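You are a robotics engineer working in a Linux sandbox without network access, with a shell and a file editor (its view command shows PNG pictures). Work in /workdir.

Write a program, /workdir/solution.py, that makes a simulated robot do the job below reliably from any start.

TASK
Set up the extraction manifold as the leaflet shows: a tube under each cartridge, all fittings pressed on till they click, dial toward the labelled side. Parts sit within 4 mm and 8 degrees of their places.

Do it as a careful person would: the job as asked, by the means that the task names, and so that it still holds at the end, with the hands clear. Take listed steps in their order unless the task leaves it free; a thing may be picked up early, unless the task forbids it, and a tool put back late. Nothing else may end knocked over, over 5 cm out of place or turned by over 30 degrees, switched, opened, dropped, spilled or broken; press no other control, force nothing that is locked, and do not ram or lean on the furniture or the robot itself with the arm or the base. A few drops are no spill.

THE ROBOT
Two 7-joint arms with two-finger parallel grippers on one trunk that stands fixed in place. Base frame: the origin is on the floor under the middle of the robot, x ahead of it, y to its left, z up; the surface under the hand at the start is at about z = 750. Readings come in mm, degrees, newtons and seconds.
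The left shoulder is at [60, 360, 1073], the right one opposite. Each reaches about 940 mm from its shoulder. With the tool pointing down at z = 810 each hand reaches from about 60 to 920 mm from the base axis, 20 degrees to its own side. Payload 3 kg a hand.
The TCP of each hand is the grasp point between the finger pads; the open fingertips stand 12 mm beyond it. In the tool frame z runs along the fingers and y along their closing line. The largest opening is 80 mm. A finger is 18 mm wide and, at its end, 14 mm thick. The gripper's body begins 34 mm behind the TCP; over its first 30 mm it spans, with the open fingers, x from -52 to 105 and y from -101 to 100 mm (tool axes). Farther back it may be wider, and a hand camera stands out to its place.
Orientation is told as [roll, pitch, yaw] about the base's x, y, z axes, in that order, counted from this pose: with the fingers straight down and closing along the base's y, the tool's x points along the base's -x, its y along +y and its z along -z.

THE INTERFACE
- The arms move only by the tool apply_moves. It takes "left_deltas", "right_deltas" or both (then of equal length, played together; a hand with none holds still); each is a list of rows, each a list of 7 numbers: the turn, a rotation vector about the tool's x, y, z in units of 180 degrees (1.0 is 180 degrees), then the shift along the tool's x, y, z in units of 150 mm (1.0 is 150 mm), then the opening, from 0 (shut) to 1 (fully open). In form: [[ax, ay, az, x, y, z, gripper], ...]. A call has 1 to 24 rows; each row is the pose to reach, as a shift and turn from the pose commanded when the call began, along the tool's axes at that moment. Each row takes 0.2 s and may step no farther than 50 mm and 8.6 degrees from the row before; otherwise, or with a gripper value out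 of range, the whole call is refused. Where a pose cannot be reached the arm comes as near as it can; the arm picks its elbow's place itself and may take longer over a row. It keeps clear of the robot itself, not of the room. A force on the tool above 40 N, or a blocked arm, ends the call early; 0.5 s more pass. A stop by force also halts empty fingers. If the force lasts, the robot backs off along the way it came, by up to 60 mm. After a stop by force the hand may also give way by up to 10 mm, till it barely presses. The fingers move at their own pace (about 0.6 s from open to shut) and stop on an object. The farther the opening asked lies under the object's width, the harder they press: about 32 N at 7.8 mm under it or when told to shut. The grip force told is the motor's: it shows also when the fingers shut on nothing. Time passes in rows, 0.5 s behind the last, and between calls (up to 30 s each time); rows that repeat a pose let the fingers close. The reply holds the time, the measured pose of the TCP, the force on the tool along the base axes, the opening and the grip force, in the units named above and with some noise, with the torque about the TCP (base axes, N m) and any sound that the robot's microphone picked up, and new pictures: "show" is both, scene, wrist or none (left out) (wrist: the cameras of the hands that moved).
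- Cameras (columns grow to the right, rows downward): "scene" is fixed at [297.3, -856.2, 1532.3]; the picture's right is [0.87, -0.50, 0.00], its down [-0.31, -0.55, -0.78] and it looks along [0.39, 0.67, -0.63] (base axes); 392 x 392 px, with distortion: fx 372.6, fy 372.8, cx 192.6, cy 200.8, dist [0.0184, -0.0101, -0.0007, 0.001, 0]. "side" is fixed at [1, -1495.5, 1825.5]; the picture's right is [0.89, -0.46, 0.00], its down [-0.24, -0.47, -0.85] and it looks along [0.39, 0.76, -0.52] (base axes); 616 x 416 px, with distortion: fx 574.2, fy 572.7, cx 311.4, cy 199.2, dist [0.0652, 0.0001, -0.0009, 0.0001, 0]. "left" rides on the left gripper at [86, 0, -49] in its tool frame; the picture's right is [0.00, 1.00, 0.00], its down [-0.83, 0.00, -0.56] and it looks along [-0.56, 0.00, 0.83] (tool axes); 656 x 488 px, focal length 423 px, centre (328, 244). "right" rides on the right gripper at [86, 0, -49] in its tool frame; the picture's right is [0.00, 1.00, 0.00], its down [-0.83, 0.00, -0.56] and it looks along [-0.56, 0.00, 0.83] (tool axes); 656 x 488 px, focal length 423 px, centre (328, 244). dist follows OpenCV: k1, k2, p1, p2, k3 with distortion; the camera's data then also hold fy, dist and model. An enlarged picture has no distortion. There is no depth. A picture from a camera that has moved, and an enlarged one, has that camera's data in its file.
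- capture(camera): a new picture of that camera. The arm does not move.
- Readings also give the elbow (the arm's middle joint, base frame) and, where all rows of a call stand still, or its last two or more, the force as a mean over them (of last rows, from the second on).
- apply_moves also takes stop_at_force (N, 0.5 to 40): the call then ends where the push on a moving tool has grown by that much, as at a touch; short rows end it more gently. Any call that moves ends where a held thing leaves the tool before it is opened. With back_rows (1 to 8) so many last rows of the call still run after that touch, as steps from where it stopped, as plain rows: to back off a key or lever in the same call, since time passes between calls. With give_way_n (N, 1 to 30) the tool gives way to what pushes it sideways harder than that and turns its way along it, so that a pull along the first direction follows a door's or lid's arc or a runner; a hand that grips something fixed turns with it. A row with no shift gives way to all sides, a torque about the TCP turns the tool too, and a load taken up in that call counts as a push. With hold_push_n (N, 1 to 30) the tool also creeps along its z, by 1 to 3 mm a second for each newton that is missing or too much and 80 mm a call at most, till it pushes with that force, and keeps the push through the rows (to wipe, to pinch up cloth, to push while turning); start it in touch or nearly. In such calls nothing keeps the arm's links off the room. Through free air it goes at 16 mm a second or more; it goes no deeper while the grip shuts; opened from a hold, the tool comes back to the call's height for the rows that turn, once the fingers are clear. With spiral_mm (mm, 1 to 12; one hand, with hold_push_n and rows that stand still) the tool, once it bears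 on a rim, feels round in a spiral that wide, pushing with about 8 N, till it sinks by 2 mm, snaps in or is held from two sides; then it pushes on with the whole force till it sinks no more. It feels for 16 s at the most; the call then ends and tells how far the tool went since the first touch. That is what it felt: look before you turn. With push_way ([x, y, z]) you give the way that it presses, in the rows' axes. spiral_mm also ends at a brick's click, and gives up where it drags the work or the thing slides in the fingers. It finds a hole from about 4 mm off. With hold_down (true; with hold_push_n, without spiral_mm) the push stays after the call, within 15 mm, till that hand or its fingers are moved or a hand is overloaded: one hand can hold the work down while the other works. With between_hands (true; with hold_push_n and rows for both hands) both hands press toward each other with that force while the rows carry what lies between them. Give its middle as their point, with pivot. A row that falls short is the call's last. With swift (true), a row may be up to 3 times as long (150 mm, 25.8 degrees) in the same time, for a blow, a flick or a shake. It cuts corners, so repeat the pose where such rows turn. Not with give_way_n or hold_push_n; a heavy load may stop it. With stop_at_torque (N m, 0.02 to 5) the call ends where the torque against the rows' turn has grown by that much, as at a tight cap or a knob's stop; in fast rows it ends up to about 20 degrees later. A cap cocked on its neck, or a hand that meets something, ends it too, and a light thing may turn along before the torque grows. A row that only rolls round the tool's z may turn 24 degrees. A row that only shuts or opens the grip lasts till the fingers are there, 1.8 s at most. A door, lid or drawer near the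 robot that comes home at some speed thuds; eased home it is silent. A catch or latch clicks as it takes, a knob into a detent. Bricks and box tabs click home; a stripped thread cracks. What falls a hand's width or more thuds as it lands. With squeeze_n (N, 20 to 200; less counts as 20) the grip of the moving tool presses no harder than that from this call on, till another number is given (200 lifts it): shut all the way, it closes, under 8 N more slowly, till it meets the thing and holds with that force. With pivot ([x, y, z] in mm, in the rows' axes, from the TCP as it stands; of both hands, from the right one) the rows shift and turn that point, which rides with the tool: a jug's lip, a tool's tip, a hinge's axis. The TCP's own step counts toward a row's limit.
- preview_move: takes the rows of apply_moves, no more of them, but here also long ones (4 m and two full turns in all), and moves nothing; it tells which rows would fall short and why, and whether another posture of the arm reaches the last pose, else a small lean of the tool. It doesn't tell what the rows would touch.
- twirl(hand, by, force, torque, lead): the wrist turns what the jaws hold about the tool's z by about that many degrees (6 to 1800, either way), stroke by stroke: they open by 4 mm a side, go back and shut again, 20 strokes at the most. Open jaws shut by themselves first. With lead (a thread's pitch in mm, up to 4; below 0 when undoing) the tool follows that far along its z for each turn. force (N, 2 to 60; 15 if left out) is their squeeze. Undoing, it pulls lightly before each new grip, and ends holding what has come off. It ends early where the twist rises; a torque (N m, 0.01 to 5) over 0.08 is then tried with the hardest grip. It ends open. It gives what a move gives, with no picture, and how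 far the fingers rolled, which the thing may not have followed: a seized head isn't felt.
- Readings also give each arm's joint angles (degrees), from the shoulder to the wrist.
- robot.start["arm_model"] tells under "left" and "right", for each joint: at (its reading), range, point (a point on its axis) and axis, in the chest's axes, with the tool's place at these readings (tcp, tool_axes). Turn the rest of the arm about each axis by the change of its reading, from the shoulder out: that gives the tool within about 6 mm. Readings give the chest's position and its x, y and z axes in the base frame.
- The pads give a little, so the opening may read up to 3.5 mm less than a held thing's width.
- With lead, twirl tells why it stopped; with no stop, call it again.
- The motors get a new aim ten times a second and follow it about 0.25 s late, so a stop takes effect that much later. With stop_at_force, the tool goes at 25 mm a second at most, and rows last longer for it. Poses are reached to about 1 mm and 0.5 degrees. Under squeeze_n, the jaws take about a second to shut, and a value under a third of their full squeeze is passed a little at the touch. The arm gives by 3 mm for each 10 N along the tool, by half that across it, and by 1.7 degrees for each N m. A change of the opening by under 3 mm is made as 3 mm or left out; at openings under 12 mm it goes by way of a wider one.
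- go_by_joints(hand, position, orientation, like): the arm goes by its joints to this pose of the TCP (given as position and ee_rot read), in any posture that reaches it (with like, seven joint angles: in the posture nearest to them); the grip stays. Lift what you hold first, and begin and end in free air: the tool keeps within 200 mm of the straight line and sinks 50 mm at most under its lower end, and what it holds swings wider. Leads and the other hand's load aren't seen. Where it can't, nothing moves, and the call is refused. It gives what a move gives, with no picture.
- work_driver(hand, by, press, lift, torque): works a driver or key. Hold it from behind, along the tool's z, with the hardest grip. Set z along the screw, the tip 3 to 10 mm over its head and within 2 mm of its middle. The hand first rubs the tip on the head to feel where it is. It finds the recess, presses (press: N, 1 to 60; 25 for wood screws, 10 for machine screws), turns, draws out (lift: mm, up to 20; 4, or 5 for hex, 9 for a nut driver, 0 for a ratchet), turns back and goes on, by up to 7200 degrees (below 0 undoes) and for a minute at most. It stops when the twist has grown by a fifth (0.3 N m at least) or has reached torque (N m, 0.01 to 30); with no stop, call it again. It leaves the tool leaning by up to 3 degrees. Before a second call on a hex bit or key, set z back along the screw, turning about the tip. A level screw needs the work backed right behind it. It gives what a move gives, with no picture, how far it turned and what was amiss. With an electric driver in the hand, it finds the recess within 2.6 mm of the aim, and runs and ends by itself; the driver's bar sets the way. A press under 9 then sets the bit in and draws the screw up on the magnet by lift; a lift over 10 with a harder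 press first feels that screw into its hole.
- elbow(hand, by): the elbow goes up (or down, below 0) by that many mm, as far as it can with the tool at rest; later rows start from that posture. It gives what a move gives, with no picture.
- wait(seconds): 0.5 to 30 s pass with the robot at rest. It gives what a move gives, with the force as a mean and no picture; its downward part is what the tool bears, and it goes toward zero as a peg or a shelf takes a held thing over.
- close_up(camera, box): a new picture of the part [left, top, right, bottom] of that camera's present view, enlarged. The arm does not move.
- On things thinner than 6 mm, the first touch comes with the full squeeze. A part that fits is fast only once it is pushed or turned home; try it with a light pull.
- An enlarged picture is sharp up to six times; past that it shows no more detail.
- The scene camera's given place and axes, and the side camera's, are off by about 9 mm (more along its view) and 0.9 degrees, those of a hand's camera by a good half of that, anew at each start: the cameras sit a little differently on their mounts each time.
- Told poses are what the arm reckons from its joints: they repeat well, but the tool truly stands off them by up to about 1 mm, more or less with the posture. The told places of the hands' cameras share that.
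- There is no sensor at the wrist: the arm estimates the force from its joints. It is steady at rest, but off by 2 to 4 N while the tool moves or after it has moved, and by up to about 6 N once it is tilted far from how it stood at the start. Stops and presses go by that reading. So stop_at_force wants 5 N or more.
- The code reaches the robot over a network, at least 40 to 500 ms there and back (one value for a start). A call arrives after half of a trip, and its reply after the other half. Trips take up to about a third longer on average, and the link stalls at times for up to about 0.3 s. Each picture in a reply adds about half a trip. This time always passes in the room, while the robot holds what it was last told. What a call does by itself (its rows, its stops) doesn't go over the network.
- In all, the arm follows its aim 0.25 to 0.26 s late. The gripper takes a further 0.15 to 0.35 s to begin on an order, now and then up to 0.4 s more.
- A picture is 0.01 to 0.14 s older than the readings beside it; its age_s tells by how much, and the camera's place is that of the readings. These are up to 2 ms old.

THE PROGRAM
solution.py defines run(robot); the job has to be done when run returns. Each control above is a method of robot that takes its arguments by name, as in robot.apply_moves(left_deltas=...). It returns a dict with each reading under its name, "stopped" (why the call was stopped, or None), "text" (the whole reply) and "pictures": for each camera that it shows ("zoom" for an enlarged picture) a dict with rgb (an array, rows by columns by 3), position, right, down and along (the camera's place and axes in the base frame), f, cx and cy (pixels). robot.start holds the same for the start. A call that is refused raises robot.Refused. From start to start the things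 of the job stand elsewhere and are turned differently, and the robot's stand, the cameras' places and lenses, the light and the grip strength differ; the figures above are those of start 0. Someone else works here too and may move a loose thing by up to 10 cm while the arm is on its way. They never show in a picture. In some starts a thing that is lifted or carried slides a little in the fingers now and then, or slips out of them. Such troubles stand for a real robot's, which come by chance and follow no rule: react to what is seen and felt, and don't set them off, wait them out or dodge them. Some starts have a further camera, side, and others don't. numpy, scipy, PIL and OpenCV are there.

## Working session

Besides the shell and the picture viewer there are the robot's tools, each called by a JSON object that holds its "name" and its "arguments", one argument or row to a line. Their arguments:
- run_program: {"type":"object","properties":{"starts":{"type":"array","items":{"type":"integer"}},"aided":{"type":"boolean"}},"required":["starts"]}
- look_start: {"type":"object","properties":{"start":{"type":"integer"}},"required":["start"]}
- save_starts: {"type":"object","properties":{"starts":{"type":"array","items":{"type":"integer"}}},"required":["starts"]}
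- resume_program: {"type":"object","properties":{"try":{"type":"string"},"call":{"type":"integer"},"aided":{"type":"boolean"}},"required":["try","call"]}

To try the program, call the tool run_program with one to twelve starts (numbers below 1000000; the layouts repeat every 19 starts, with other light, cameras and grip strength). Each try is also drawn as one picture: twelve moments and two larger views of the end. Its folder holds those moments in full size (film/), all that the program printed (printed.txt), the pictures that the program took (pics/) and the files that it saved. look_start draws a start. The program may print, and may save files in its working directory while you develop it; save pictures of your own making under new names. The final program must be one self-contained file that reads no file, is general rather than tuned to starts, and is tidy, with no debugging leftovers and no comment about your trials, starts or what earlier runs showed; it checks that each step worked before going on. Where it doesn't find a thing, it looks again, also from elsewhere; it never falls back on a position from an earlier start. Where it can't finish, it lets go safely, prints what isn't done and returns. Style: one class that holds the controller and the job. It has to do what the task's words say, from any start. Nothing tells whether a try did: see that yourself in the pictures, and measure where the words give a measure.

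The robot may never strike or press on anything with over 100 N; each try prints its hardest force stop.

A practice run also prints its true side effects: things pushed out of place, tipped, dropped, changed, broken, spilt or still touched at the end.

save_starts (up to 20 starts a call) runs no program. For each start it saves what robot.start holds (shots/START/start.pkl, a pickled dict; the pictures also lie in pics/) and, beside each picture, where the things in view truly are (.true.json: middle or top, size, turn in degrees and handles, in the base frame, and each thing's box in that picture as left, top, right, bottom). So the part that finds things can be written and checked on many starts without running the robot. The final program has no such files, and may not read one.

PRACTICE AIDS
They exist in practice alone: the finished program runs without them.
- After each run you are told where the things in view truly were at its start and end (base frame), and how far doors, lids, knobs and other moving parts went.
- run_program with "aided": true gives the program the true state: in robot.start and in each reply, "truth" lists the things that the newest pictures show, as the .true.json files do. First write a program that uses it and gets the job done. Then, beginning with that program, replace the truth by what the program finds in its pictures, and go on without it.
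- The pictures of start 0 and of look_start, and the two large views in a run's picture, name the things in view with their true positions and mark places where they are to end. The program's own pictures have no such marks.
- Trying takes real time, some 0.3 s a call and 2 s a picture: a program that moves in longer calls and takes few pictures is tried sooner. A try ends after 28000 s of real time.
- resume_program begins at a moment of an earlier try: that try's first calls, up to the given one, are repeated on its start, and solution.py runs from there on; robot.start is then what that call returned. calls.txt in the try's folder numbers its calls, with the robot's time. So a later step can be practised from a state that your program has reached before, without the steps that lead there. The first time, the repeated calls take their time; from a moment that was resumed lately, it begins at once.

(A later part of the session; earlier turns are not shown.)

```bash
cd /workdir && cat src/e_find.py src/f_plan.py
```

```text
    def refit(self, name, views, slack, least=CLEAR, reaches=(4, 2, 1.2, 1.2)):
        """Fits a known thing anew; tells whether it was seen."""
        kind = kind_of(name)
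        pose, score = best_fit(kind, spun(kind, self.pose(name)), views, self.shapes([name]), slack, reaches)
        if score >= least:
            self.note(name, pose, self.things[name][0])
        return score >= least

    def add(self, kind, pose, holder=None):
        names = (f'{kind} {number}' for number in itertools.count(1))
        name = next(name for name in names if name not in self.things) if kind in NEEDED else kind
        self.note(name, pose, holder)
        return name

    def forget(self, name):
        for other in self.held_by(name):
            self.forget(other)
        self.placed = {step: other for step, other in self.placed.items() if other != name}
        del self.things[name]

    def missing(self, kind):
        return sum(kind_of(name) == kind for name in self.things) < NEEDED.get(kind, 1)

    def within_work(self, pose):
        """Whether a place is on the part of the bench that the job takes up."""
        if 'rack' not in self.things:
            return 250 < pose[0, 3] < 1000 and abs(pose[1, 3]) < 800
        x, y, _ = carry(inv(self.pose('rack')), pose[:3, 3])
        return -220 < x < 215 and -850 < y < 420

    def accounted_for(self, view, pixel, colour):
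        """Whether a known thing, or the hand, shows that colour there."""
        solids = stack(view.hand + self.shapes())
        rays = at_height(view, pixel + 3 * np.array([[0, 0], [1, 0], [-1, 0], [0, 1], [0, -1]]), BENCH)
        met, _ = cast(solids, view.pose[:3, 3], rays)
        return (solids.colour[met[met >= 0]] == colour).any()

    def sightings(self, kind, views, stances, slack, shelf=None):
        """Yields fits of a shape to the patches of its colour, the likeliest first; with a shelf, to those on it."""
        marks, colour, guesses = (stances @ SHAPES[kind][0][2])[:, :3, 3], SHAPES[kind][0][0], []
        for view in views:
            for pixel, area in spots(view, NAMES[colour]):
                poses = stances.copy()
                poses[:, :3, 3] += at_height(view, pixel, marks[:, 2:]) - marks
                mark = poses[0] @ SHAPES[kind][0][2]
                if self.within_work(mark) and (not shelf or (np.abs(inv(shelf[2]) @ mark[:, 3])[:2] < shelf[3][:2] + 12).all()):
                    share = area / mark_areas(kind, poses, view)
                    alike = likeness(kind, poses, view) * (share > 0.25) * (share < 1.5)
                    guesses.append((alike.max(), view, pixel, poses[np.argsort(-alike)[:18 if kind == 'carrier' else 4]]))
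        for alike, view, pixel, poses in sorted(guesses, key=lambda guess: -guess[0]):
            if alike > 0.25 and not self.accounted_for(view, pixel, colour):
                pose, score = best_fit(kind, poses, [view], self.shapes(), slack, (7, 5, 3, 2))
                if score > 0.8 * SEEN:
                    yield *best_fit(kind, twins(kind, pose, 180), views, self.shapes(), slack, (5, 3, 1.5)), None

    def in_rack(self, kind, views):
        """Yields fits to what stands in the rack's free holes."""
        for seat in self.free_holes(kind, 360) if 'rack' in self.things else ():
            poses = np.array([self.pose('rack') @ seat @ frame(yaw=spin) for spin in range(0, 360, 360 if kind in ROUND else 45)])
            if max(likeness(kind, poses, view).max() for view in views) > 0.15:
                yield *best_fit(kind, poses, views, self.shapes(), SEATED, (3, 2)), 'rack'

    def lying(self, kind, views):
        """Yields fits to what lies on the bench, or has fallen on the rack or the lid."""
        shelves = [solid for name, part in (('rack', slice(3)), ('lid', slice(1, 2))) if name in self.things
                   for solid in moved(self.pose(name), SHAPES[name][part])]
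        for shelf in [None] + shelves:
            level = shelf[2][2, 3] + shelf[3][2] if shelf else BENCH
            stances = np.array([frame(z=level, yaw=yaw) @ stance for yaw in range(0, 360, 15) for stance in LYING[kind]])
            found = self.sightings(kind, views, stances, ASKEW if shelf else LOOSE, shelf)
            yield from itertools.islice(found, 4 if shelf else 3 + 3 * NEEDED[kind])

    def find(self, kind, fits):
        """Adds things of a kind until none is missing: clear fits at once, fair ones if none is better."""
        def take(pose, score, holder, least):
            vacant = room_around(pose @ SHAPES[kind][0][2], np.zeros((1, 4)), self.obstacles(), 2) >= 2
            if score >= least and self.missing(kind) and vacant:
                self.add(kind, pose, holder)

        fair = []
        for pose, score, holder in fits if self.missing(kind) else ():
            fair.append((pose, score * 0.8 ** sum(gap(pose, other)[0] < 40 for other in self.doubted), holder))
            take(*fair[-1], SURE)
            if not self.missing(kind):
                break
        for each in sorted(fair, key=lambda each: -each[1]):
            take(*each, SEEN)

    def find_standing(self, kind, views, stances):
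        found = self.sightings('filled rack' if kind == 'rack' else kind, views, np.array(stances), UPRIGHT)
        self.find(kind, itertools.islice(found, 6))

    def find_stack(self, views):
        """Finds the tank anew by the topmost big thing in it. Till it shows elsewhere, it counts as where it was."""
        top = [name for name in ('tank', 'carrier', 'lid') if name in self.things and self.base(name) == 'tank'][-1]
        pose, score = fit(top, self.pose(top), views, self.shapes([top]), UPRIGHT)
        if score < SURE:
            known, self.things = self.things, {name: self.things[name] for name in self.things if self.base(name) != 'tank'}
            self.find_standing(top, views, [frame(z=pose[2, 3], yaw=yaw) for yaw in range(-45, 46, 3)])
            found, self.things = self.things.get(top), known
            pose = found[1] if found else pose if score >= SEEN else self.pose(top)
        self.shift(top, pose)

    def find_at_seat(self, views):
        """Looks whether the next step's thing is at its seat already: home, or else to be taken again."""
        number, (kind, host, seat, depth) = self.next_step()
        goal = self.pose(host) @ seat
        leans = [frame(z=depth - 1, pitch=pitch, roll=roll) for pitch, roll in itertools.product((0, -15, 15), repeat=2)]
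        pose, score = best_fit(kind, goal @ np.array([frame(), *leans]), views, self.shapes(), ASKEW, (7, 5, 3, 1.5))
        if score >= CLEAR and upright(pose):
            home = norm(pose[:3, 3] - goal[:3, 3]) < 5 and (kind not in FITTINGS or self.clicked == number)
            if home:
                self.placed[number] = self.add(kind, goal, host)
            else:
                self.add(kind, pose)

    def find_all(self, views):
        """Looks for each thing where it was last, and for what is missing everywhere."""
        if 'rack' in self.things:
            self.refit('rack', views, UPRIGHT, SEEN, (18, 10, 5, 2, 1.2))
        if 'tank' in self.things:
            self.find_stack(views)
        for name in self.held_by(None) + self.held_by('rack'):
            if name not in ('rack', 'tank') and not self.refit(name, views, SEATED if upright(self.pose(name)) else LOOSE):
                self.forget(name)
        if 'tank' in self.things and self.missing(self.next_step()[1][0]):
            self.find_at_seat(views)
        for kind, stances in STANDING.items():
            self.find_standing(kind, views, stances)
        for kind in NEEDED:
            self.find(kind, itertools.chain(self.in_rack(kind, views), self.lying(kind, views)))


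    # ---- planning

    def feasible(self, hand, tools, costs, openings, solids, lift, ways=0):
        """Yields those tool poses that the open hand can come to, go their way from and rise from, the likeliest first.

        Each comes as its index, its cost, and that cost with the want of room round the hand added.
        """
        arm, openings, ways = self.arms[hand], np.broadcast_to(openings, len(tools)), np.broadcast_to(ways, (len(tools), 3))
        joints, reached = postures(arm, tools)
        failures = sum(norm((tools - spent)[:, :3] * [40, 40, 40, 1], axis=(1, 2)) < 15 for spent in self.spent)
        reached, costs = reached & (failures < 2), costs + 1.5 * failures
        for nearby in (tools @ frame(z=-60), raised(tools, lift + 15)) if reached.any() else ():
            reached[reached] &= nearest_postures(arm, nearby[reached], joints[reached])[1] if reached.any() else False
        costs, places = np.where(reached, costs + strain(arm, joints), np.inf), chain(arm, joints)[0]
        for k in np.argsort(costs)[:np.isfinite(costs).sum()]:
            room, back = 9, -tools[k, :3, 2]
            for shift in (0 * back, 20 * back, 60 * back, (0, 0, 15), (0, 0, lift + 15), ways[k])[:5 + ways[k].any()]:
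                if room >= 2.5:
                    room = room_at(frame(*shift) @ tools[k], places[k] + shift, hand_balls(openings[k]), solids, room)
            if room >= 2.5:
                yield k, costs[k], costs[k] + ((9 - room) / 6.5) ** 2

    def grips(self, hand, name, start, to_stand, lift):
        """The grips by which the hand can take a thing at `start`, or the one that it has, with their costs."""
        kind, (holder, held), usable = kind_of(name), self.things[name], {}
        if holder in HANDS:  # to be stood up, its tip must be in the camera's sight
            fit_for_it = holder == hand and not (to_stand and held[0, 2] > 0.5)
            return [(grip(inv(held), self.state[hand + '_opening'] + 1, 0), 0)] if fit_for_it else []
        ways = standing_grips(kind) if upright(start) else lying_grips(kind, start, to_stand)
        found = self.feasible(hand, np.array([start @ way.take for way in ways]), np.array([way.cost for way in ways]),
                              [way.opening for way in ways], self.obstacles([name]), lift)
        for k, _, cost in sorted(found, key=lambda each: each[2]):
            alike = ways[k].held[2] if kind in ROUND else ways[k].held  # a round thing can be turned as need be
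            usable.setdefault((alike.round(2) + 0).tobytes(), (ways[k], cost + 0.2 * (hand != self.working)))
        return list(usable.values())

    def transfer(self, name, start, host, seats, depth, costs=0, act=None, ways=0):
        """The best hand and grip that take a thing from `start` to one of the seats on the host, if any do."""
        solids, best = self.obstacles([name]), None
        goals, costs = self.pose(host) @ np.array(seats), np.broadcast_to(costs, len(seats))
        ways = np.broadcast_to(ways, (len(seats), 3))
        lift = RACK_DEPTH.get(kind_of(name), 10) if self.things[name][0] == 'rack' else 10
        for hand in HANDS:
            usable = self.grips(hand, name, start, upright(goals[0]), lift)
            pairs = list(itertools.product(usable[:1000 // len(goals) + 3], range(len(goals))))
            if not pairs:
                continue
            found = self.feasible(hand, np.array([goals[goal] @ way.held for (way, _), goal in pairs]),
                                  np.array([cost + costs[goal] for (_, cost), goal in pairs]),
                                  [round(way.width) + PLAY for (way, _), _ in pairs], solids, depth,
                                  [ways[goal] for _, goal in pairs])
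            for tried, (k, least, cost) in enumerate(found):
                if best and least + tried / 100 >= best.cost:
                    break
                if not best or cost < best.cost:
                    (way, _), goal = pairs[k]
                    best = SimpleNamespace(name=name, hand=hand, grip=way, host=host, seat=seats[goal],
                                           depth=depth, lift=lift, cost=cost, act=act or self.put, way=ways[goal])
        return best

    def to_seat(self, name, start, step):
        """The move that does a step of the leaflet."""
        kind, host, seat, depth = step
        spins = range(0, 360, 15 if kind in ROUND else 360)
        if upright(start) and kind_of(name) == kind:
            return self.transfer(name, start, host, [seat @ frame(yaw=spin) for spin in spins], depth)

    def free_holes(self, kind, step=15):
        taken = [self.things[other][1][:2, 3] for other in self.held_by('rack')]
        return np.array([seat @ frame(yaw=spin) for seat in RACK_SEATS.get(kind, ()) for spin in range(0, 360, step)
                         if all(norm(seat[:2, 3] - place) > 12 for place in taken)]).reshape(-1, 4, 4)

    def to_rack(self, name, start, _):
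        """The move that stands a thing in a free hole of the rack, as near to the tank as may be."""
        holder, now = self.things[name]
        seats = self.free_holes(kind_of(name))
        seats = seats[seats[:, 1, 3] < (now[1, 3] - 20 if holder == 'rack' else np.inf)]
        if len(seats):
            return self.transfer(name, start, 'rack', seats, RACK_DEPTH[kind_of(name)], seats[:, 1, 3] / 100)

    def cost_among(self, things, name, start, step):
        """What a step would cost if these were the things."""
        known, self.things = self.things, things
        move, self.things = self.to_seat(name, start, step), known
        return move.cost if move else np.inf

    def turned(self, name, start, step, things=None):
        """The move that turns a thing in its hole, all or part of the way, so that it can be taken as the step needs it."""
        kind, rack = kind_of(name), self.pose('rack')
        if self.things[name][0] != 'rack' or kind in ROUND:
            return None
        hole = min(RACK_SEATS[kind], key=lambda seat: gap(rack @ seat, start)[0])
        seats = [hole @ frame(yaw=spin) for spin in range(0, 360, 30)]
        costs = [self.cost_among(things or self.things, name, rack @ seat, step) for seat in seats]
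        holds = [{(hand, way.held.tobytes()) for hand in HANDS for way, _ in self.grips(hand, name, rack @ seat, True, 10)}
                 for seat in seats]
        for _ in range(2):
            costs = [min([cost] + [later + 10 for later, theirs in zip(costs, holds) if mine & theirs])
                     for cost, mine in zip(costs, holds)]
        move = self.transfer(name, start, 'rack', seats, RACK_DEPTH[kind], costs)
        return move if move and gap(rack @ move.seat, start)[1] > 10 else None

    def to_bench(self, name, start, _):
        """The move that lays a lying thing down elsewhere, where it can be taken for standing up."""
        kind, solids, rack = kind_of(name), self.obstacles([name]), self.pose('rack')
        if self.things[name][0] in HANDS:
            start = self.taken_at @ self.things[name][1]
        if upright(start) or kind not in LYING:
            return None
        flat = min((frame(yaw=heading(start[:3, 2])) @ stance for stance in LYING[kind]), key=lambda pose: gap(pose, start)[1])
        if kind != 'gauge':
            flat = flat @ frame(yaw=heading((inv(flat) @ start)[:3, 0]))
        flat[:2, 3] -= (flat @ SHAPES[kind][0][2])[:2, 3]
        body, way = cover(SHAPES[kind], 10, -1), lying_grips(kind, raised(flat, BENCH), True)[0]
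        spots = (frame(-80, y, 0, yaw) @ flat for y in range(-270, 300, 45) for yaw in range(0, 360, 30))
        seats = np.array([seat for seat in spots if room_around(rack @ seat, body, solids, 25) >= 25]).reshape(-1, 4, 4)
        holes, costs = self.free_holes(kind), np.full(len(seats), np.inf)
        for hand in HANDS if len(seats) and len(holes) else ():
            standing = self.feasible(hand, rack @ holes @ way.held, holes[:, 1, 3] / 200, way.opening, solids, 10)
            for _, _, later in itertools.islice(standing, 1):
                for k, _, cost in self.feasible(hand, rack @ seats @ way.take, np.abs(seats[:, 1, 3]) / 500, way.opening, solids, 10):
                    costs[k] = min(costs[k], cost + later)
        if np.isfinite(costs).any():
            return self.transfer(name, start, 'rack', seats[np.isfinite(costs)], 0, costs[np.isfinite(costs)])

    def swept(self, name, start, _):
        """The move that pushes a lying thing toward the open, with a tube or a cartridge for a stick."""
        def cramped(point):
            room = room_around(frame(*point[:2], BENCH + 6), np.array([[0, 0, 0, -1e-6]]), solids, 60)
            return 60 - room + max(0, carry(inv(rack), point)[0] + 60)

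        sticks = [other for other in self.held_by(self.working) or self.held_by('rack') if kind_of(other) in STICKS]
        if upright(start) or not sticks or self.things[name][0]:
            return None
        solids, rack, pushes = self.obstacles([name]), self.pose('rack'), []
        shaft = np.array([[0, 0, height, 8.0] for height in range(12, 80, 6)])
        now = cramped(carry(start, (0, 0, GRIP[kind_of(name)][3] / 2)))
        for begin, way, outcome in strokes(kind_of(name), start):
            room = min(room_around(frame(*way * share) @ begin, shaft, solids, 6) for share in np.linspace(0, 1, 7))
            if room >= 2 and cramped(outcome) < now - 4:
                pushes.append((cramped(outcome) / 8 - room / 4, begin, way))
        pushes = [(cost, inv(rack) @ begin @ frame(yaw=spin), way)
                  for cost, begin, way in sorted(pushes, key=lambda push: push[0])[:8] for spin in range(0, 360, 30)]
        for stick in sorted(sticks, key=lambda other: (STICKS.index(kind_of(other)), -self.pose(other)[1, 3])) if pushes else ():
            costs, seats, ways = zip(*pushes)
            move = self.transfer(stick, self.pose(stick), 'rack', seats, 0, costs, functools.partial(self.sweep, name), ways)
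            if move:
                return move

    def near_tank(self):
        """Where the tank is to stand: as it does, or up to 4 cm nearer, so that the gauge's socket is within reach."""
        socket = carry(self.pose('tank'), (37, 0, 0))[:2]
        inward = min((carry(arm.chest, arm.point[0])[:2] - socket for arm in self.arms.values()), key=norm)
        return frame(*unit(inward) * np.clip(norm(inward) - REACH, 0, 40) * (not self.drawn)) @ self.pose('tank')

    def choose(self, names, step):
        """The best move for one of these things: the step itself, a stop on the way, or clearing a neighbour away."""
        nearby = [name for name in self.held_by(None) if name not in names and not upright(self.pose(name))
                  and any(gap(self.pose(name), self.pose(other))[0] < 200 and not upright(self.pose(other)) for other in names)]
        for these, how in ((names, self.to_seat), (names, self.to_rack), (names, self.turned), (names, self.to_bench),
                           (names, self.swept), (nearby, self.to_rack), (nearby, self.to_bench)):
            for name in these:
                move = how(name, self.pose(name), step)
                if move:
                    return move

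    def make_room(self, step):
        """Before the tank is built on: the move that clears away what lies beside it, or that draws it nearer."""
        place = self.near_tank()
        walls = stack(moved(place, SHAPES['tank']))
        move = self.choose([name for name in self.held_by(None) if not upright(self.pose(name))
                            and room_around(self.pose(name), cover(SHAPES[kind_of(name)], 10, -1), walls, 65) < 65], step)
        if not move and gap(place, self.pose('tank'))[0] > 5:
            return self.transfer('tank', self.pose('tank'), 'rack', [inv(self.pose('rack')) @ place], 0, act=self.draw)
        return move

    def gauge_turned(self):
        """Before the lid is in the way: the move that turns the gauge, if it couldn't be taken beside the whole manifold."""
        for name in (name for name in self.held_by('rack') if kind_of(name) == 'gauge'):
            later = {other: self.things[other] for other in ('rack', 'tank', name)}
            for number, (kind, host, seat, _) in enumerate(STEPS[:-1]):
                later[f'{kind} {number}' if kind in NEEDED else kind] = host if host in STANDING else f'stopcock {host}', seat
            if self.cost_among(later, name, self.pose(name), STEPS[-1]) > 3:
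                return self.turned(name, self.pose(name), STEPS[-1], later)

    def plan(self, step):
        """The next move toward a step. What the hand holds comes first, and one stick is kept while it may be needed."""
        kind, held = step[0], self.held_by(self.working)
        if 'rack' not in self.things or 'tank' not in self.things:
            raise RuntimeError('the rack and the tank are not both to be seen')
        wanted = sorted((name for name in self.held_by(None) + self.held_by('rack') if kind_of(name) == kind),
                        key=lambda name: gap(self.pose(name), self.pose('tank'))[0])
        lying = [name for name in wanted if not upright(self.pose(name))]
        move = self.make_room(step) if kind == 'carrier' else self.gauge_turned() if kind == 'lid' else None
        if lying and kind in STICKS and len(wanted) - len(lying) + len(held) < 2:
            move = self.choose(lying, step)
        move = move or self.choose(held if kind in map(kind_of, held) else wanted, step)
        if held and not (move and move.name in held):
            move = self.choose(held, step)
        if not move:
            raise RuntimeError(f'no {kind} can be reached' if wanted or held else f'no {kind} is to be seen')
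        return move
```

```bash
cd /workdir && cat src/g_work.py; cat dev/x_hook.py
```

```text
    # ---- handling

    def close_look(self, hand, name, more=()):
        return self.look(hand, np.vstack([skin(moved(self.pose(name), SHAPES[kind_of(name)]), 50), *more]))

    def check_tank(self, hand):
        """Only the label and the barb tell where the glass is, and they show best from the front."""
        self.travel(hand, self.pose('tank') @ looking((-190, 70, 190), (-47, 45, 20), 0))
        if not self.refit('tank', [self.close_look(hand, 'tank')], UPRIGHT):
            raise RuntimeError('the tank is not where it was')

    def check_at_rest(self, hand, name):
        """Looks closely where a thing stands or lies."""
        kind, pose = kind_of(name), self.pose(name)
        if upright(pose):
            seen = self.refit(name, [self.close_look(hand, name)], SEATED if kind in NEEDED else UPRIGHT)
        else:
            poses = twins(kind, pose)
            view = self.close_look(hand, name, [carry(each, [(0, 0, 0), (0, 0, GRIP[kind][3])]) for each in poses])
            found, score = best_fit(kind, poses, [view], self.shapes([name]), LOOSE * [1, 1, 0.2, 0.5, 0.5, 1], (6, 4, 2, 1.2, 1.2))
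            self.note(name, found)
            seen = score >= CLEAR
        if not seen:
            self.doubted.append(pose)
            self.forget(name)
            raise RuntimeError(f'the {kind} is not where it should be')

    def check_in_jaws(self, hand, name, view):
        """Looks how a thing sits in the jaws; it may have slid or turned between the pads."""
        kind, tool, others = kind_of(name), self.pose(hand), self.shapes([name])
        pose, score = best_fit(kind, spun(kind, self.pose(name)), [view], others, IN_JAWS, (4, 2, 1.2, 1.2), tool)
        if score < FIRM:
            slid = [tool @ frame(x, 0, z, pitch=pitch) @ self.things[name][1]
                    for x in (0, -6, 6) for z in (3, -3, 9) for pitch in (0, -15, 15, -30, 30, -45, 45)]
            other, _ = best_fit(kind, slid, [view], others, SLID, (5, 3, 2), tool)
            other, better = best_fit(kind, spun(kind, other), [view], others, SLID, (4, 2, 1.2, 1.2), tool)
            if better > score + 0.1:
                pose, score = other, better
        if score < SEEN:
            raise RuntimeError(f'the {kind} is not seen in the jaws')
        self.note(name, pose, hand)

    def take(self, move):
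        """Takes hold of the thing; tells False, with nothing touched, if it lies otherwise than was thought."""
        name, hand, way = move.name, move.hand, move.grip
        if hand != self.working:
            self.park(self.working)
        self.working, self.opening[hand] = hand, way.opening
        if 'tank' in (name, move.host):
            self.check_tank(hand)
        planned = self.pose(name) @ way.take
        self.attempt = planned
        self.travel(hand, planned @ frame(z=-60))
        if name != 'tank':
            self.check_at_rest(hand, name)
        tool = self.pose(name) @ way.take
        if np.any(np.greater(gap(tool, planned), (4, 8))):
            return False
        tool = frame(*tool[:2, 3], planned[2, 3], untwist(tool @ inv(planned))[5]) @ frame(*-planned[:3, 3]) @ planned
        if (self.move(hand, tool @ frame(z=-25), 20) or self.move(hand, tool, 8, stop_at_force=10)
                or (inv(tool) @ self.pose(hand))[2, 3] < -3):
            self.move(hand, tool @ frame(z=-60))
            raise RuntimeError(f'the hand met something on its way to the {kind_of(name)}')
        off = untwist(inv(self.pose(hand)) @ self.pose(name) @ way.take)
        if not -4 < self.set_jaws(hand, 0) - way.width < 2.5:
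            self.set_jaws(hand, way.opening)
            self.move(hand, tool @ frame(z=-60))
            raise RuntimeError(f'the {kind_of(name)} was missed')
        self.things[name], self.taken_at = (hand, twist(off * [1, 0, 1, 0, 1, 0]) @ inv(way.held)), tool
        return True

    def holding(self, move, seat, height):
        """The tool pose that holds the thing so high over its seat."""
        return raised(seat, height) @ inv(self.things[move.name][1])

    def aim(self, move):
        """Brings the thing just over the mouth, looking from two heights; gives its seat, or None if the thing has slid."""
        name, hand, host = move.name, move.hand, move.host
        seat, views = self.pose(host) @ move.seat, []
        mouth = frame(*raised(seat, move.depth)[:3, 3])
        self.attempt = self.holding(move, seat, 0)
        for height in (45 if move.depth and host == 'rack' else 18, 4) if move.depth else (18,):
            if views:
                self.move(hand, self.holding(move, seat, move.depth + height), 15)
            else:
                self.travel(hand, self.holding(move, seat, move.depth + height), move.lift)
            views.append(self.close_look(hand, name, [carry(mouth, list(itertools.product((-15, 15), (-35, 35), [0])))]))
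            self.check_in_jaws(hand, name, views[-1])
            if np.any(np.greater(gap(inv(self.things[name][1]), move.grip.held), (4, 5))):
                return None
            views[-1].hand += moved(self.pose(name), SHAPES[kind_of(name)])
            if move.depth and host not in ('tank', 'carrier'):
                pose, score = fit(kind_of(host), self.pose(host), views, self.shapes([name, host]), NEAR_MOUTH, axes=mouth)
                if score >= SEEN:
                    seat = pose @ move.seat
                elif host != 'rack':
                    raise RuntimeError(f'the {kind_of(host)} is not where it was')
        if move.depth and host != 'rack':
            self.shift(host, frame(*(seat - self.pose(host) @ move.seat)[:2, 3]) @ self.pose(host))
        return seat

    def ease(self, hand):
        """Takes back the push that the arm, like a spring, still holds."""
        if self.state[hand + '_ft_force'][2] > 4:
            self.move(hand, raised(self.pose(hand), 0.3 * self.state[hand + '_ft_force'][2]))

    def insert(self, move, seat):
        """Lowers the thing into its seat; if it bears on the rim, it feels round for the way in. Tells if it is home."""
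        def height():
            return self.pose(move.name)[2, 3] - seat[2, 3]

        def lower(to, **options):
            self.move(hand, raised(self.pose(hand), to - height()), 8, **options)

        hand = move.hand
        if not move.depth:
            self.move(hand, self.holding(move, seat, -1.5), 8, stop_at_force=8)
            return True
        self.move(hand, self.holding(move, seat, move.depth - 4), 5)
        if height() > move.depth - 2:
            self.ease(hand)
            self.play({hand: [self.pose(hand)] * 4}, hold_push_n=8, spiral_mm=4, push_way=(-self.pose(hand)[2, :3]).tolist())
            self.ease(hand)
        if height() > 10:
            lower(3, stop_at_force=12)
        lower(max(height() - 6, -1))
        return height() < 3

    def press(self, move, seat):
        """Pushes a fitting straight home, harder at a second go. Tells if it has clicked."""
        for force in (24, 34):
            self.play({move.hand: [self.holding(move, seat, height) for height in np.linspace(move.depth + 2, -18, 24)]},
                      stop_at_force=force)
            if any(sound in self.state.get('heard', '') for sound in ('snap', 'click')):
                self.clicked = self.next_step()[0]
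                return True
            self.move(move.hand, self.holding(move, seat, move.depth + 2), 8)
        return False

    def let_go(self, hand):
        self.ease(hand)
        self.set_jaws(hand, min(80, round(self.state[hand + '_opening']) + PLAY + 1))
        self.move(hand, raised(self.pose(hand), 45), 20)

    def put(self, move):
        """Brings the held thing to its seat and lets go; tells False, still holding it, if it has slid in the jaws."""
        name, hand, seat = move.name, move.hand, self.aim(move)
        if seat is None:
            return False
        if not (self.press if move.host != 'rack' and kind_of(name) in FITTINGS else self.insert)(move, seat):
            self.move(hand, self.holding(move, seat, move.depth + 15))
            raise RuntimeError(f'the {kind_of(name)} does not go in')
        self.things[name] = move.host, move.seat
        self.let_go(hand)
        self.check_at_rest(hand, name)
        return True

    def sweep(self, name, move):
        """Pushes a lying thing along the bench with the held stick, and looks where it has got to."""
        hand, seat = move.hand, self.aim(move)
        if seat is None:
            return
        begin, there = self.holding(move, seat, 0), self.pose(name)[:3, 3] + move.way / 2
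        self.spent.append(begin)
        if not self.move(hand, begin, 8, stop_at_force=6):
            self.move(hand, frame(*move.way) @ begin, 8, stop_at_force=6)
            self.move(hand, frame(*unit(move.way) * -4) @ self.pose(hand))
        self.move(hand, raised(self.pose(hand), 45), 20)
        self.forget(name)
        self.travel(hand, looking(there + (-90, 75, 270), there + (0, 75, 0)))
        self.find(kind_of(name), self.lying(kind_of(name), [self.look(hand)]))
        if name not in self.things:
            raise RuntimeError(f'the {kind_of(name)} is out of sight')

    def draw(self, move):
        """Slides the tank along the bench, its front wall lifted a little."""
        hand, start = move.hand, self.pose(move.hand)
        goal = frame(*(self.pose('rack') @ move.seat - self.pose('tank'))[:2, 3]) @ start
        self.play({hand: [raised(start, 3), *glide(raised(start, 3), raised(goal, 3), 4, 6), goal]})
        self.note('tank', frame(*(self.pose(hand) - start)[:2, 3]) @ inv(self.pose(hand) @ inv(start)) @ self.pose('tank'))
        self.drawn = True
        self.let_go(hand)

    # ---- the whole job

    def survey(self):
        self.opening = dict.fromkeys(HANDS, 80)
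        views = self.overview()
        for hand in () if self.surveys else HANDS:
            self.mount[hand] = camera_mount(views[hand])
        self.surveys += 1
        self.find_all([view for pair in zip(*views.values()) for view in pair])
        self.park('left' if self.working == 'right' else 'right')

    def set_down(self, hand, name):
        """Sets a thing down by feel, however it sits in the jaws: a big one where it was taken, a small one in the open."""
        tool, solids = self.taken_at, self.obstacles()
        if kind_of(name) in NEEDED:
            spots = [self.pose('rack') @ frame(-85, y, 14) @ DOWN for y in range(-300, 300, 20)]
            costs = [-room_around(spot, np.array([[0, 0, -60, 0]]), solids, 70) / 10 for spot in spots]
            tool = spots[next(self.feasible(hand, np.array(spots), np.array(costs), 30, solids, 100), [15])[0]]
        self.travel(hand, raised(tool, 110), 15)
        self.move(hand, tool, 8, stop_at_force=6)
        self.forget(name)
        self.let_go(hand)

    def free_hand(self):
        """Puts away what the hand holds, in the rack if that can be done."""
        hand = self.working
        for name in self.held_by(hand):
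            if self.set_jaws(hand, 0) < 5:
                self.forget(name)
                continue
            move, self.in_trouble = None if self.in_trouble == name else self.to_rack(name, self.pose(name), None), name
            if not (move and self.put(move)):
                self.set_down(hand, name)
        self.in_trouble = None
        if self.surveys:
            self.travel(hand, PARKING[hand], 30)

    def do_step(self):
        """Makes moves until the next step is done."""
        number, step = self.next_step()
        for _ in range(MOST_MOVES):
            move = self.plan(step)
            if (self.held_by(move.hand) or self.take(move)) and move.act(move) and move.host != 'rack':
                self.placed[number] = move.name
                return
        raise RuntimeError(f'no way was found to bring a {step[0]} to its place')

    def build(self):
        """Goes through the steps. After a setback it frees the hand and looks the bench over again."""
        setbacks = collections.Counter()
        while len(self.placed) < len(STEPS):
            try:
                self.free_hand()
                self.survey()
                while len(self.placed) < len(STEPS):
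                    self.do_step()
            except (RuntimeError, self.robot.Refused) as trouble:
                self.report(trouble)
                self.spent += [] if self.attempt is None else [self.attempt]
                self.attempt = None
                setbacks[len(self.placed)] += 1
                if setbacks[len(self.placed)] > MOST_SETBACKS:
                    return

    def report(self, trouble):
        print(f'Setback: {trouble}.')

    def finish(self):
        """Leaves the hands empty and clear, and tells what isn't done."""
        for _ in range(3):
            try:
                self.free_hand()
                break
            except (RuntimeError, self.robot.Refused) as trouble:
                self.report(trouble)
        left = collections.Counter(kind for step, (kind, *_) in enumerate(STEPS) if step not in self.placed)
        print('Not in place: ' + ', '.join(f'{number} x {kind}' for kind, number in left.items()) if left else 'The manifold is set up.')


def run(robot):
    job = ManifoldJob(robot)
    job.build()
    job.finish()

# ================= development hook
import sys, pickle, base64, zlib, time, traceback
from PIL import Image
np.set_printoptions(suppress=True, precision=1, linewidth=200)
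DEV = SimpleNamespace(calls=0, pics=0, job=None, move=0, quiet=False, skip=False, troubles=0, most=5)
_print = print
def print(*a):
    _print(*a, file=open('log.txt', 'a'))
    if str(a[0]).startswith(('DONE', 'FAILED', 'TROUBLE')): _print(*a)
def _tl(T):
    y, p, r = Rotation.from_matrix((T @ DOWN)[:3, :3]).as_euler('ZYX', degrees=True)
    return '%.0f/%.0f' % (y, p) + ('r%.0f' % r if abs(r) > 3 else '')
class Spy:
    def __init__(self, robot):
        self.robot, self.start, self.Refused = robot, robot.start, robot.Refused
    def __getattr__(self, what):
        def call(**kw):
            DEV.calls += 1
            r = getattr(self.robot, what)(**kw)
            if what in ('capture', 'close_up', 'preview_move'): return r
            hand = kw.get('hand') or ('left' if 'left_deltas' in kw else 'right')
            opts = {k: v for k, v in kw.items() if 'deltas' not in k and k not in ('hand', 'position', 'orientation', 'like')}
            extra = {k: v for k, v in r.items() if not k.startswith(('left', 'right', 'chest', 'stopped')) and k not in ('pictures', 'text', 'time_s', 'stopped', 'truth')}
            print('   #%d t%.0f %s %s n%d %s p%s F%s o%.1f g%.0f %s %s' % (DEV.calls, r['time_s'], hand[0], what[:5], len(kw.get(hand + '_deltas', ())), opts or '', np.array(r[hand + '_position']),
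                  np.array(r[hand + '_ft_force']), r[hand + '_opening'], r[hand + '_grip_force'], (r['stopped'] or '').replace('the force on the tool changed by as much as was asked', 'FORCE').replace('; the commanded pose is now the measured one', '')[:150], extra or ''))
            if 'hold_push_n' in kw or 'click' in r['text'] or 'thud' in r['text']: print('TEXT', repr([l for l in r['text'].split('\n') if not l.startswith(('left', 'right', 'chest', 'time_s'))]))
            return r
        return call
_fit = fit
def fit(kind, pose, views, others, slack, reaches=(4, 2, 1.2, 1.2), axes=None):
    p, sc = _fit(kind, pose, views, others, slack, reaches, axes)
    record(kind, pose, p, sc, views, others, slack, reaches, axes)
    return p, sc
def record(kind, pose, p, sc, views, others, slack, reaches=(4, 2, 1.2, 1.2), axes=None):
    if hasattr(views[-1], 'fits') and not DEV.quiet:
        views = views[-1:]
        views[0].fits.append(dict(kind=kind, before=pose, pose=p, score=sc, others=others, slack=slack, reaches=reaches, axes=axes))
        print('  fit v%d %s %.2f d%s r%s' % (views[0].number, kind, sc, p[:3, 3] - pose[:3, 3], untwist(p @ inv(pose))[3:]))
        pickle.dump({k: v for k, v in vars(views[0]).items() if k not in ('image', 'rgb')}, open('v%03d.pkl' % views[0].number, 'wb'))
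_best_fit = best_fit
def best_fit(kind, poses, *how):
    DEV.quiet = True
    p, sc = _best_fit(kind, poses, *how)
    DEV.quiet = False
    record(kind, poses[0], p, sc, *how)
    return p, sc
def report(self, trouble):
    print('TROUBLE step %d call %d' % (len(self.placed), DEV.calls), str(trouble)[:110])
    DEV.troubles += 1
    if DEV.troubles > DEV.most: raise KeyboardInterrupt('too many')
ManifoldJob.report = report
_survey = ManifoldJob.survey
def survey(self):
    if DEV.skip: return
    _survey(self)
    print('  found', {k: sum(kind_of(n) == k for n in self.things) for k in [*NEEDED, *STANDING]})
ManifoldJob.survey = survey
_free = ManifoldJob.free_hand
def free_hand(self):
    if not DEV.skip: _free(self)
ManifoldJob.free_hand = free_hand
_overview = ManifoldJob.overview
def overview(self):
    views = _overview(self)
    if self.surveys:
        pickle.dump(({h: [SimpleNamespace(**{k: x for k, x in vars(v).items() if k != 'image'}) for v in views[h]] for h in HANDS},
                     {k: v for k, v in vars(self).items() if k not in ('robot', 'state')}, {k: v for k, v in self.state.items() if k != 'pictures'}), open('survey%04d.pkl' % DEV.calls, 'wb'))
    return views
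ManifoldJob.overview = overview
_look = ManifoldJob.look
def look(self, hand, points=None):
    v = _look(self, hand, points)
    if points is not None:
        v.fits, v.number, v.white, v.tool = [], DEV.calls, self.white[hand], self.pose(hand)
        Image.fromarray(v.rgb).save('v%03d.jpg' % v.number, quality=95, subsampling=0)
    return v
ManifoldJob.look = look
_plan = ManifoldJob.plan
def plan(self, step):
    DEV.skip = False
    st = {k: v for k, v in vars(self).items() if k not in ('robot', 'state')}
    pickle.dump((DEV.calls, st), open('state%04d.pkl' % DEV.calls, 'wb'))
    m = _plan(self, step)
    print('MOVE call %d t%.0f step %d: %s %s %s>%s to %s %s cost %.1f %s' % (DEV.calls, self.state['time_s'], len(self.placed), m.name, m.hand, _tl(self.pose(m.name) @ m.grip.take),
          _tl(self.pose(m.host) @ m.seat @ m.grip.held), m.host, m.seat[:3, 3], m.cost, m.way if m.way.any() else ''))
    return m
ManifoldJob.plan = plan
def run(robot):
    job = DEV.job = ManifoldJob(Spy(robot)) if not RESUME else ManifoldJob.__new__(ManifoldJob)
    try:
        if RESUME:
            DEV.calls, st = pickle.loads(zlib.decompress(base64.b64decode(RESUME)))
            vars(job).update(st, robot=Spy(robot), state=robot.start)
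            DEV.skip = True
        job.build()
        job.finish()
        print('DONE' if len(job.placed) == len(STEPS) else 'FAILED gave up step %d' % len(job.placed), 't%.0f' % job.state['time_s'])
    except BaseException as e:
        print('FAILED step', len(job.placed), repr(e)[:200], '' if isinstance(e, KeyboardInterrupt) else traceback.format_exc().splitlines()[-6:-1])
```

```bash
cd /workdir && cat t21.py t59.py dev/off.py lg.sh; ls; ls runs | tail -30
```

```text
exec(open('/workdir/dev/off.py').read())
def tl(T):
    y,p,r=Rotation.from_matrix((T@DOWN)[:3,:3]).as_euler('ZYX',degrees=True); return '%.0f/%.0f'%(y,p)+('r%.0f'%r if abs(r)>8 else '')
def dry(job,verbose):
    out=[]; rng=np.random.default_rng(0)
    while len(job.placed)<len(STEPS) and len(out)<70:
        step=len(job.placed)
        kind,host,seat,depth=STEPS[step]
        host=job.placed.get(host,host)
        try: m=job.plan((kind,host,seat,depth))
        except RuntimeError as e:
            if job.held_by(job.working): out.append('FAIL held '+str(e)); break
            left=[n for n in job.things if kind_of(n)==kind and n not in job.placed.values()]
            out.append('FAIL '+str(e)+' '+show(inv(job.pose('rack'))@job.pose(left[0]))[:42])
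            job.things[left[0]]=(host,seat); job.placed[step]=left[0]; continue
        a=job.pose(m.name)@m.grip.take; b=job.pose(m.host)@m.seat@m.grip.held; job.working=m.hand; tag=''
        if m.way.any():
            n=m.act.args[0]; job.things[m.name]=(m.hand,inv(m.grip.held)); job.spent.append(b)
            y,p,r=Rotation.from_matrix((b@DOWN)[:3,:3]).as_euler('ZYX',degrees=True)
            job.state=dict(job.state); job.state[m.hand+'_position']=raised(b,100)[:3,3]; job.state[m.hand+'_ee_rot']=[r,p,y]; job.state[m.hand+'_opening']=m.grip.width-1
            p=job.pose(n); o=min(strokes(kind_of(n),p),key=lambda e:norm(e[0][:3,3]-(job.pose('rack')@m.seat)[:3,3])+norm(e[1]-m.way))[2]
            job.note(n,frame(*(o-carry(p,(0,0,GRIP[kind_of(n)][3]/2)))[:2])@p); tag=' PUSH %s %.0f,%.0f'%(n[:2],*m.way[:2])
        elif m.name=='tank': tag=' DRAW %.0f'%gap(job.pose('tank'),job.pose('rack')@m.seat)[0]; job.note('tank',job.pose('rack')@m.seat); job.drawn=True
        elif not m.depth: job.note(m.name,job.pose('rack')@m.seat)
        else: job.things[m.name]=(m.host,m.seat)
        fin=m.host!='rack'
        if fin: job.placed[step]=m.name
        out.append('%s%s %s %s>%s%s %.1f%s'%(m.name[:2],m.name[-1] if m.name[-1].isdigit() else '',m.hand[0].upper(),tl(a),tl(b),'' if fin else ' @%.0f,%.0f'%tuple(m.seat[:2,3]),m.cost,tag))
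    return len(out),' | '.join(out if verbose else [o for o in out if any(k in o for k in('FAIL','PUSH','DRAW','ga1')) or float(o.split()[-1])>4])
if __name__=='__main__':
  for s in map(int,sys.argv[1:]):
    job=ManifoldJob(SimpleNamespace(start=pickle.load(open(f'dev/sv{s}.pkl','rb'))[1])); job.things=pickle.load(open(f'dev/th{s}.pkl','rb'))
    t0=time.time(); r=dry(job,len(sys.argv)<4)
    print(s,'rack %.0f,%.0f'%tuple(job.pose('rack')[:2,3]),'t %.0f'%(time.time()-t0),*r,flush=True)
exec(open('/workdir/dev/off.py').read())
job=built(6,12); n='plug 1'; rack=job.pose('rack')
job.note(n,rack@frame(-79.4,-89.1,6,5.8)@frame(pitch=90))
for way in lying_grips('plug',job.pose(n),True):
    print('take',why(job,n,job.pose(n)@way.take,22))
    for hole in (0,2,4):
      for sp in (-60,-30,0,30,60):
        print('   ',hole,why(job,n,rack@RACK_SEATS['plug'][hole]@frame(yaw=sp)@inv(frame(yaw=heading(-way.held[:3,0])))@way.held,22),end=';')
      print()
    break
for n in job.things:
    if not upright(job.pose(n)): print(n,show(inv(rack)@job.pose(n)))
import pickle,time,sys,glob,json,os,re
from PIL import Image
import numpy as np
np.set_printoptions(suppress=True,precision=2,linewidth=200)
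exec(''.join(open(f).read() for f in sorted(glob.glob('/workdir/src/*.py'))))
def show(p):
    if p is None: return 'None'
    z=p[:3,2]; return '%6.1f %6.1f %6.1f lean %5.1f to %6.1f  x-axis %6.1f/%5.1f'%(*p[:3,3],np.degrees(np.arccos(np.clip(z[2],-1,1))),heading(z),heading(p[:3,0]),np.degrees(np.arcsin(np.clip(p[2,0],-1,1))))
def load(s,recal=False):
    views,st,last,m=pickle.load(open(f'/workdir/dev/sv{s}.pkl','rb'))
    job=ManifoldJob(SimpleNamespace(start=st)); job.state=last
    for h in HANDS:
        job.white[h]=np.median(views[h][0].rgb.reshape(-1,3),0)+1
        for v in views[h]: v.image=balanced(v.rgb,job.white[h])
        if recal: m[h]=camera_mount(views[h])
        job.mount[h]=m[h]
    if recal:
        pickle.dump(({h:[SimpleNamespace(**{k:x for k,x in vars(v).items() if k not in('image','tints','classes')}) for v in views[h]] for h in HANDS},st,last,m),open(f'/workdir/dev/sv{s}.pkl','wb'))
    return job,[v for p in zip(views['left'],views['right']) for v in p]
def draw(job,v,names=None,sc=1):
    im=cv2.resize(v.rgb,None,fx=sc,fy=sc,interpolation=cv2.INTER_CUBIC)
    for n in names or job.things:
        P,N,ch=outline(kind_of(n),job.pose(n),v,v.hand+job.shapes([n]))
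        for u,c in zip(project(v,P),ch): cv2.circle(im,tuple(np.round(((u+.5)*sc-.5)*8).astype(int).tolist()),6,(255,0,255) if c.any() else (255,255,0),-1,cv2.LINE_AA,3)
    return im[::-1,::-1]
def sheet(ims,cols,out='/workdir/v.png'):
    ims=list(ims)
    while len(ims)%cols: ims.append(ims[0]*0)
    Image.fromarray(np.vstack([np.hstack(ims[i:i+cols]) for i in range(0,len(ims),cols)])).save(out)
def truth(s):
    return [t for t in json.load(open(f'/workdir/shots/{s%19}/pics/000_scene.true.json'))['things']]
def detail(kind,pose,v,others,reach=1,size=(490,365),pad=12):
    P,N,ch=outline(kind,pose,v,v.hand+others)
    if not len(P): return np.zeros((size[1],size[0],3),np.uint8)
    sh,cl,px=edge_shifts(v,P,N,ch,reach)
    U=project(v,P); U2=project(v,P+sh[:,None]*N)
    lo,hi=U.min(0)-pad,U.max(0)+pad; sc=min(size[0]/(hi-lo)[0],size[1]/(hi-lo)[1]); o=(lo+hi)/2-np.array(size)/2/sc
    im=cv2.warpAffine(v.rgb,np.array([[sc,0,-o[0]*sc],[0,sc,-o[1]*sc]]),size,flags=cv2.INTER_CUBIC)
    for u,u2,c,k in zip(U,U2,cl,ch):
        col=(0,255,0) if c>0.3 else (255,255,0) if c>0.1 else (255,0,0)
        a,b=[tuple(np.round((w-o)*sc*8).astype(int).tolist()) for w in (u,u2)]
        cv2.line(im,a,b,col,1,cv2.LINE_AA,3); cv2.circle(im,a,12 if k.any() else 6,col,-1,cv2.LINE_AA,3)
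    return np.ascontiguousarray(im[::-1,::-1])
KN={'glass manifold tank':('tank',(0,11.5,61)),'white tube carrier':('carrier',(0,0,51)),'white manifold lid':('lid',(0,0,21)),'amber test tube':('tube',(0,0,50)),'blue stopcock':('stopcock',(-4,0,18.5)),'green sorbent cartridge':('cartridge',(0,0,38.2))}
def getv(run,n):
    d=glob.glob(f'/workdir/runs/{run}')[0]
    v=SimpleNamespace(**pickle.load(open(f'{d}/v{n:03d}.pkl','rb'))); v.rgb=np.array(Image.open(f'{d}/v{n:03d}.jpg')); v.image=balanced(v.rgb,v.white); return v
def over(v,fits=None,key='pose'):
    im=v.rgb.copy()
    for f in fits or v.fits:
        P,N,ch=outline(f['kind'],f[key],v,v.hand+f['others'])
        if not len(P): continue
        sh,cl,px=edge_shifts(v,P,N,ch,1.5)
        for u,u2,c,k in zip(project(v,P),project(v,P+sh[:,None]*N),cl,ch):
            col=(0,255,0) if c>0.3 else (255,255,0) if c>0.1 else (255,0,0)
            a,b=[tuple(np.round(w*8).astype(int).tolist()) for w in (u,u2)]
            cv2.line(im,a,b,col,1,cv2.LINE_AA,3); cv2.circle(im,a,10 if k.any() else 5,col,-1,cv2.LINE_AA,3)
    return np.ascontiguousarray(im[::-1,::-1])
def tl(T):
    y,p,r=Rotation.from_matrix((T@DOWN)[:3,:3]).as_euler('ZYX',degrees=True); return '%.0f/%.0f'%(y,p)+('r%.0f'%r if abs(r)>8 else '')
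def mk(s):
    job=ManifoldJob(SimpleNamespace(start=pickle.load(open(f'/workdir/dev/sv{s}.pkl','rb'))[1])); job.things=pickle.load(open(f'/workdir/dev/th{s}.pkl','rb')); return job
def built(s,upto):
    job=mk(s)
    for step in range(upto):
        kind,host,seat,depth=STEPS[step]; host=job.placed.get(host,host)
        n=[n for n in job.things if kind_of(n)==kind and n not in job.placed.values()][0]
        job.things[n]=(host,seat); job.placed[step]=n
    return job
def why(job,name,tool,opening):
    o=[]
    for h in HANDS:
        j,r=postures(job.arms[h],tool[None]); o.append('%s%d'%(h[0],r[0]))
    for gi,g in enumerate(hand_balls(opening)):
        for n in job.things:
            if n==name: continue
            r=room_around(tool,g,stack(moved(job.pose(n),SHAPES[kind_of(n)])),9)
            rb=room_around(tool,g,stack(moved(frame(5000),SHAPES['plug'])),9)
            if r<4 and r<rb: o.append('g%d:%s %.1f'%(gi,n,r))
        if rb<4: o.append('g%d:bench %.1f'%(gi,rb))
    return tl(tool)+' '+' '.join(o)
def resurvey(f):
    views,st,state=pickle.load(open(f,'rb'))
    job=ManifoldJob.__new__(ManifoldJob); vars(job).update(dict(doubted=[],clicked=None),**st,state=state)
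    for h in HANDS:
        for v in views[h]: v.image=balanced(v.rgb,job.white[h])
    return job,[v for p in zip(views['left'],views['right']) for v in p]
def count(job,k): return sum(kind_of(n)==k for n in job.things)
#!/bin/bash
# lg.sh run from to : log lines between two call numbers
awk -v a=$2 -v b=$3 '{ if (match($0,/#[0-9]+/)) n=substr($0,RSTART+1,RLENGTH-1)+0; else if ($1=="MOVE") n=$3+0; if (n>=a && n<=b) print }' /workdir/runs/$1/log.txt | sed -e "s/; the commanded pose now lies on the row's line, as far along as the tool got//; s/{'swift': True}/sw/; s/'stop_at_force': /F/; s/ (right hand)//; s/ (left hand)//; s/, 'push_way': \[[^]]*\]//; s/  */ /g; s/ apply//" | grep -v '^TEXT' | cut -c1-${W:-170}
__pycache__
dev
e1.py
e2.py
e3.py
e4.py
e5.py
ed.py
lg.sh
ls_truth.py
m_side0.png
m_side1.png
mk.sh
mont.py
o1.txt
o2.txt
o3.txt
o4.txt
o5.txt
o6.txt
o7.txt
pics
runs
shots
solution.py
src
src_017
start0
t1.py
t10.py
t11.py
t12.py
t13.py
t14.py
t15.py
t16.py
t17.py
t18.py
t19.py
t2.py
t20.py
t21.py
t22.py
t23.py
t24.py
t25.py
t3.py
t30.py
t31.py
t32.py
t33.py
t34.py
t4.py
t40.py
t41.py
t42.py
t43.py
t44.py
t5.py
t50.py
t51.py
t52.py
t53.py
t54.py
t55.py
t56.py
t57.py
t58.py
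t59.py
t6.py
t7.py
t8.py
t9.py
truth_all.txt
v.png
v0.png
v2.png
v3.png
v5.png
vv.py
010_start14
010_start15
010_start16
010_start17
010_start18
011_start4
011_start5
011_start6
012_start4
012_start5
012_start6
013_start4
013_start5
014_start4
014_start5
014_start7
015_start3
015_start4
015_start5
015_start6
016_start4
017_start0
017_start1
017_start10
017_start12
017_start14
017_start4
017_start5
017_start7
018_start0
```

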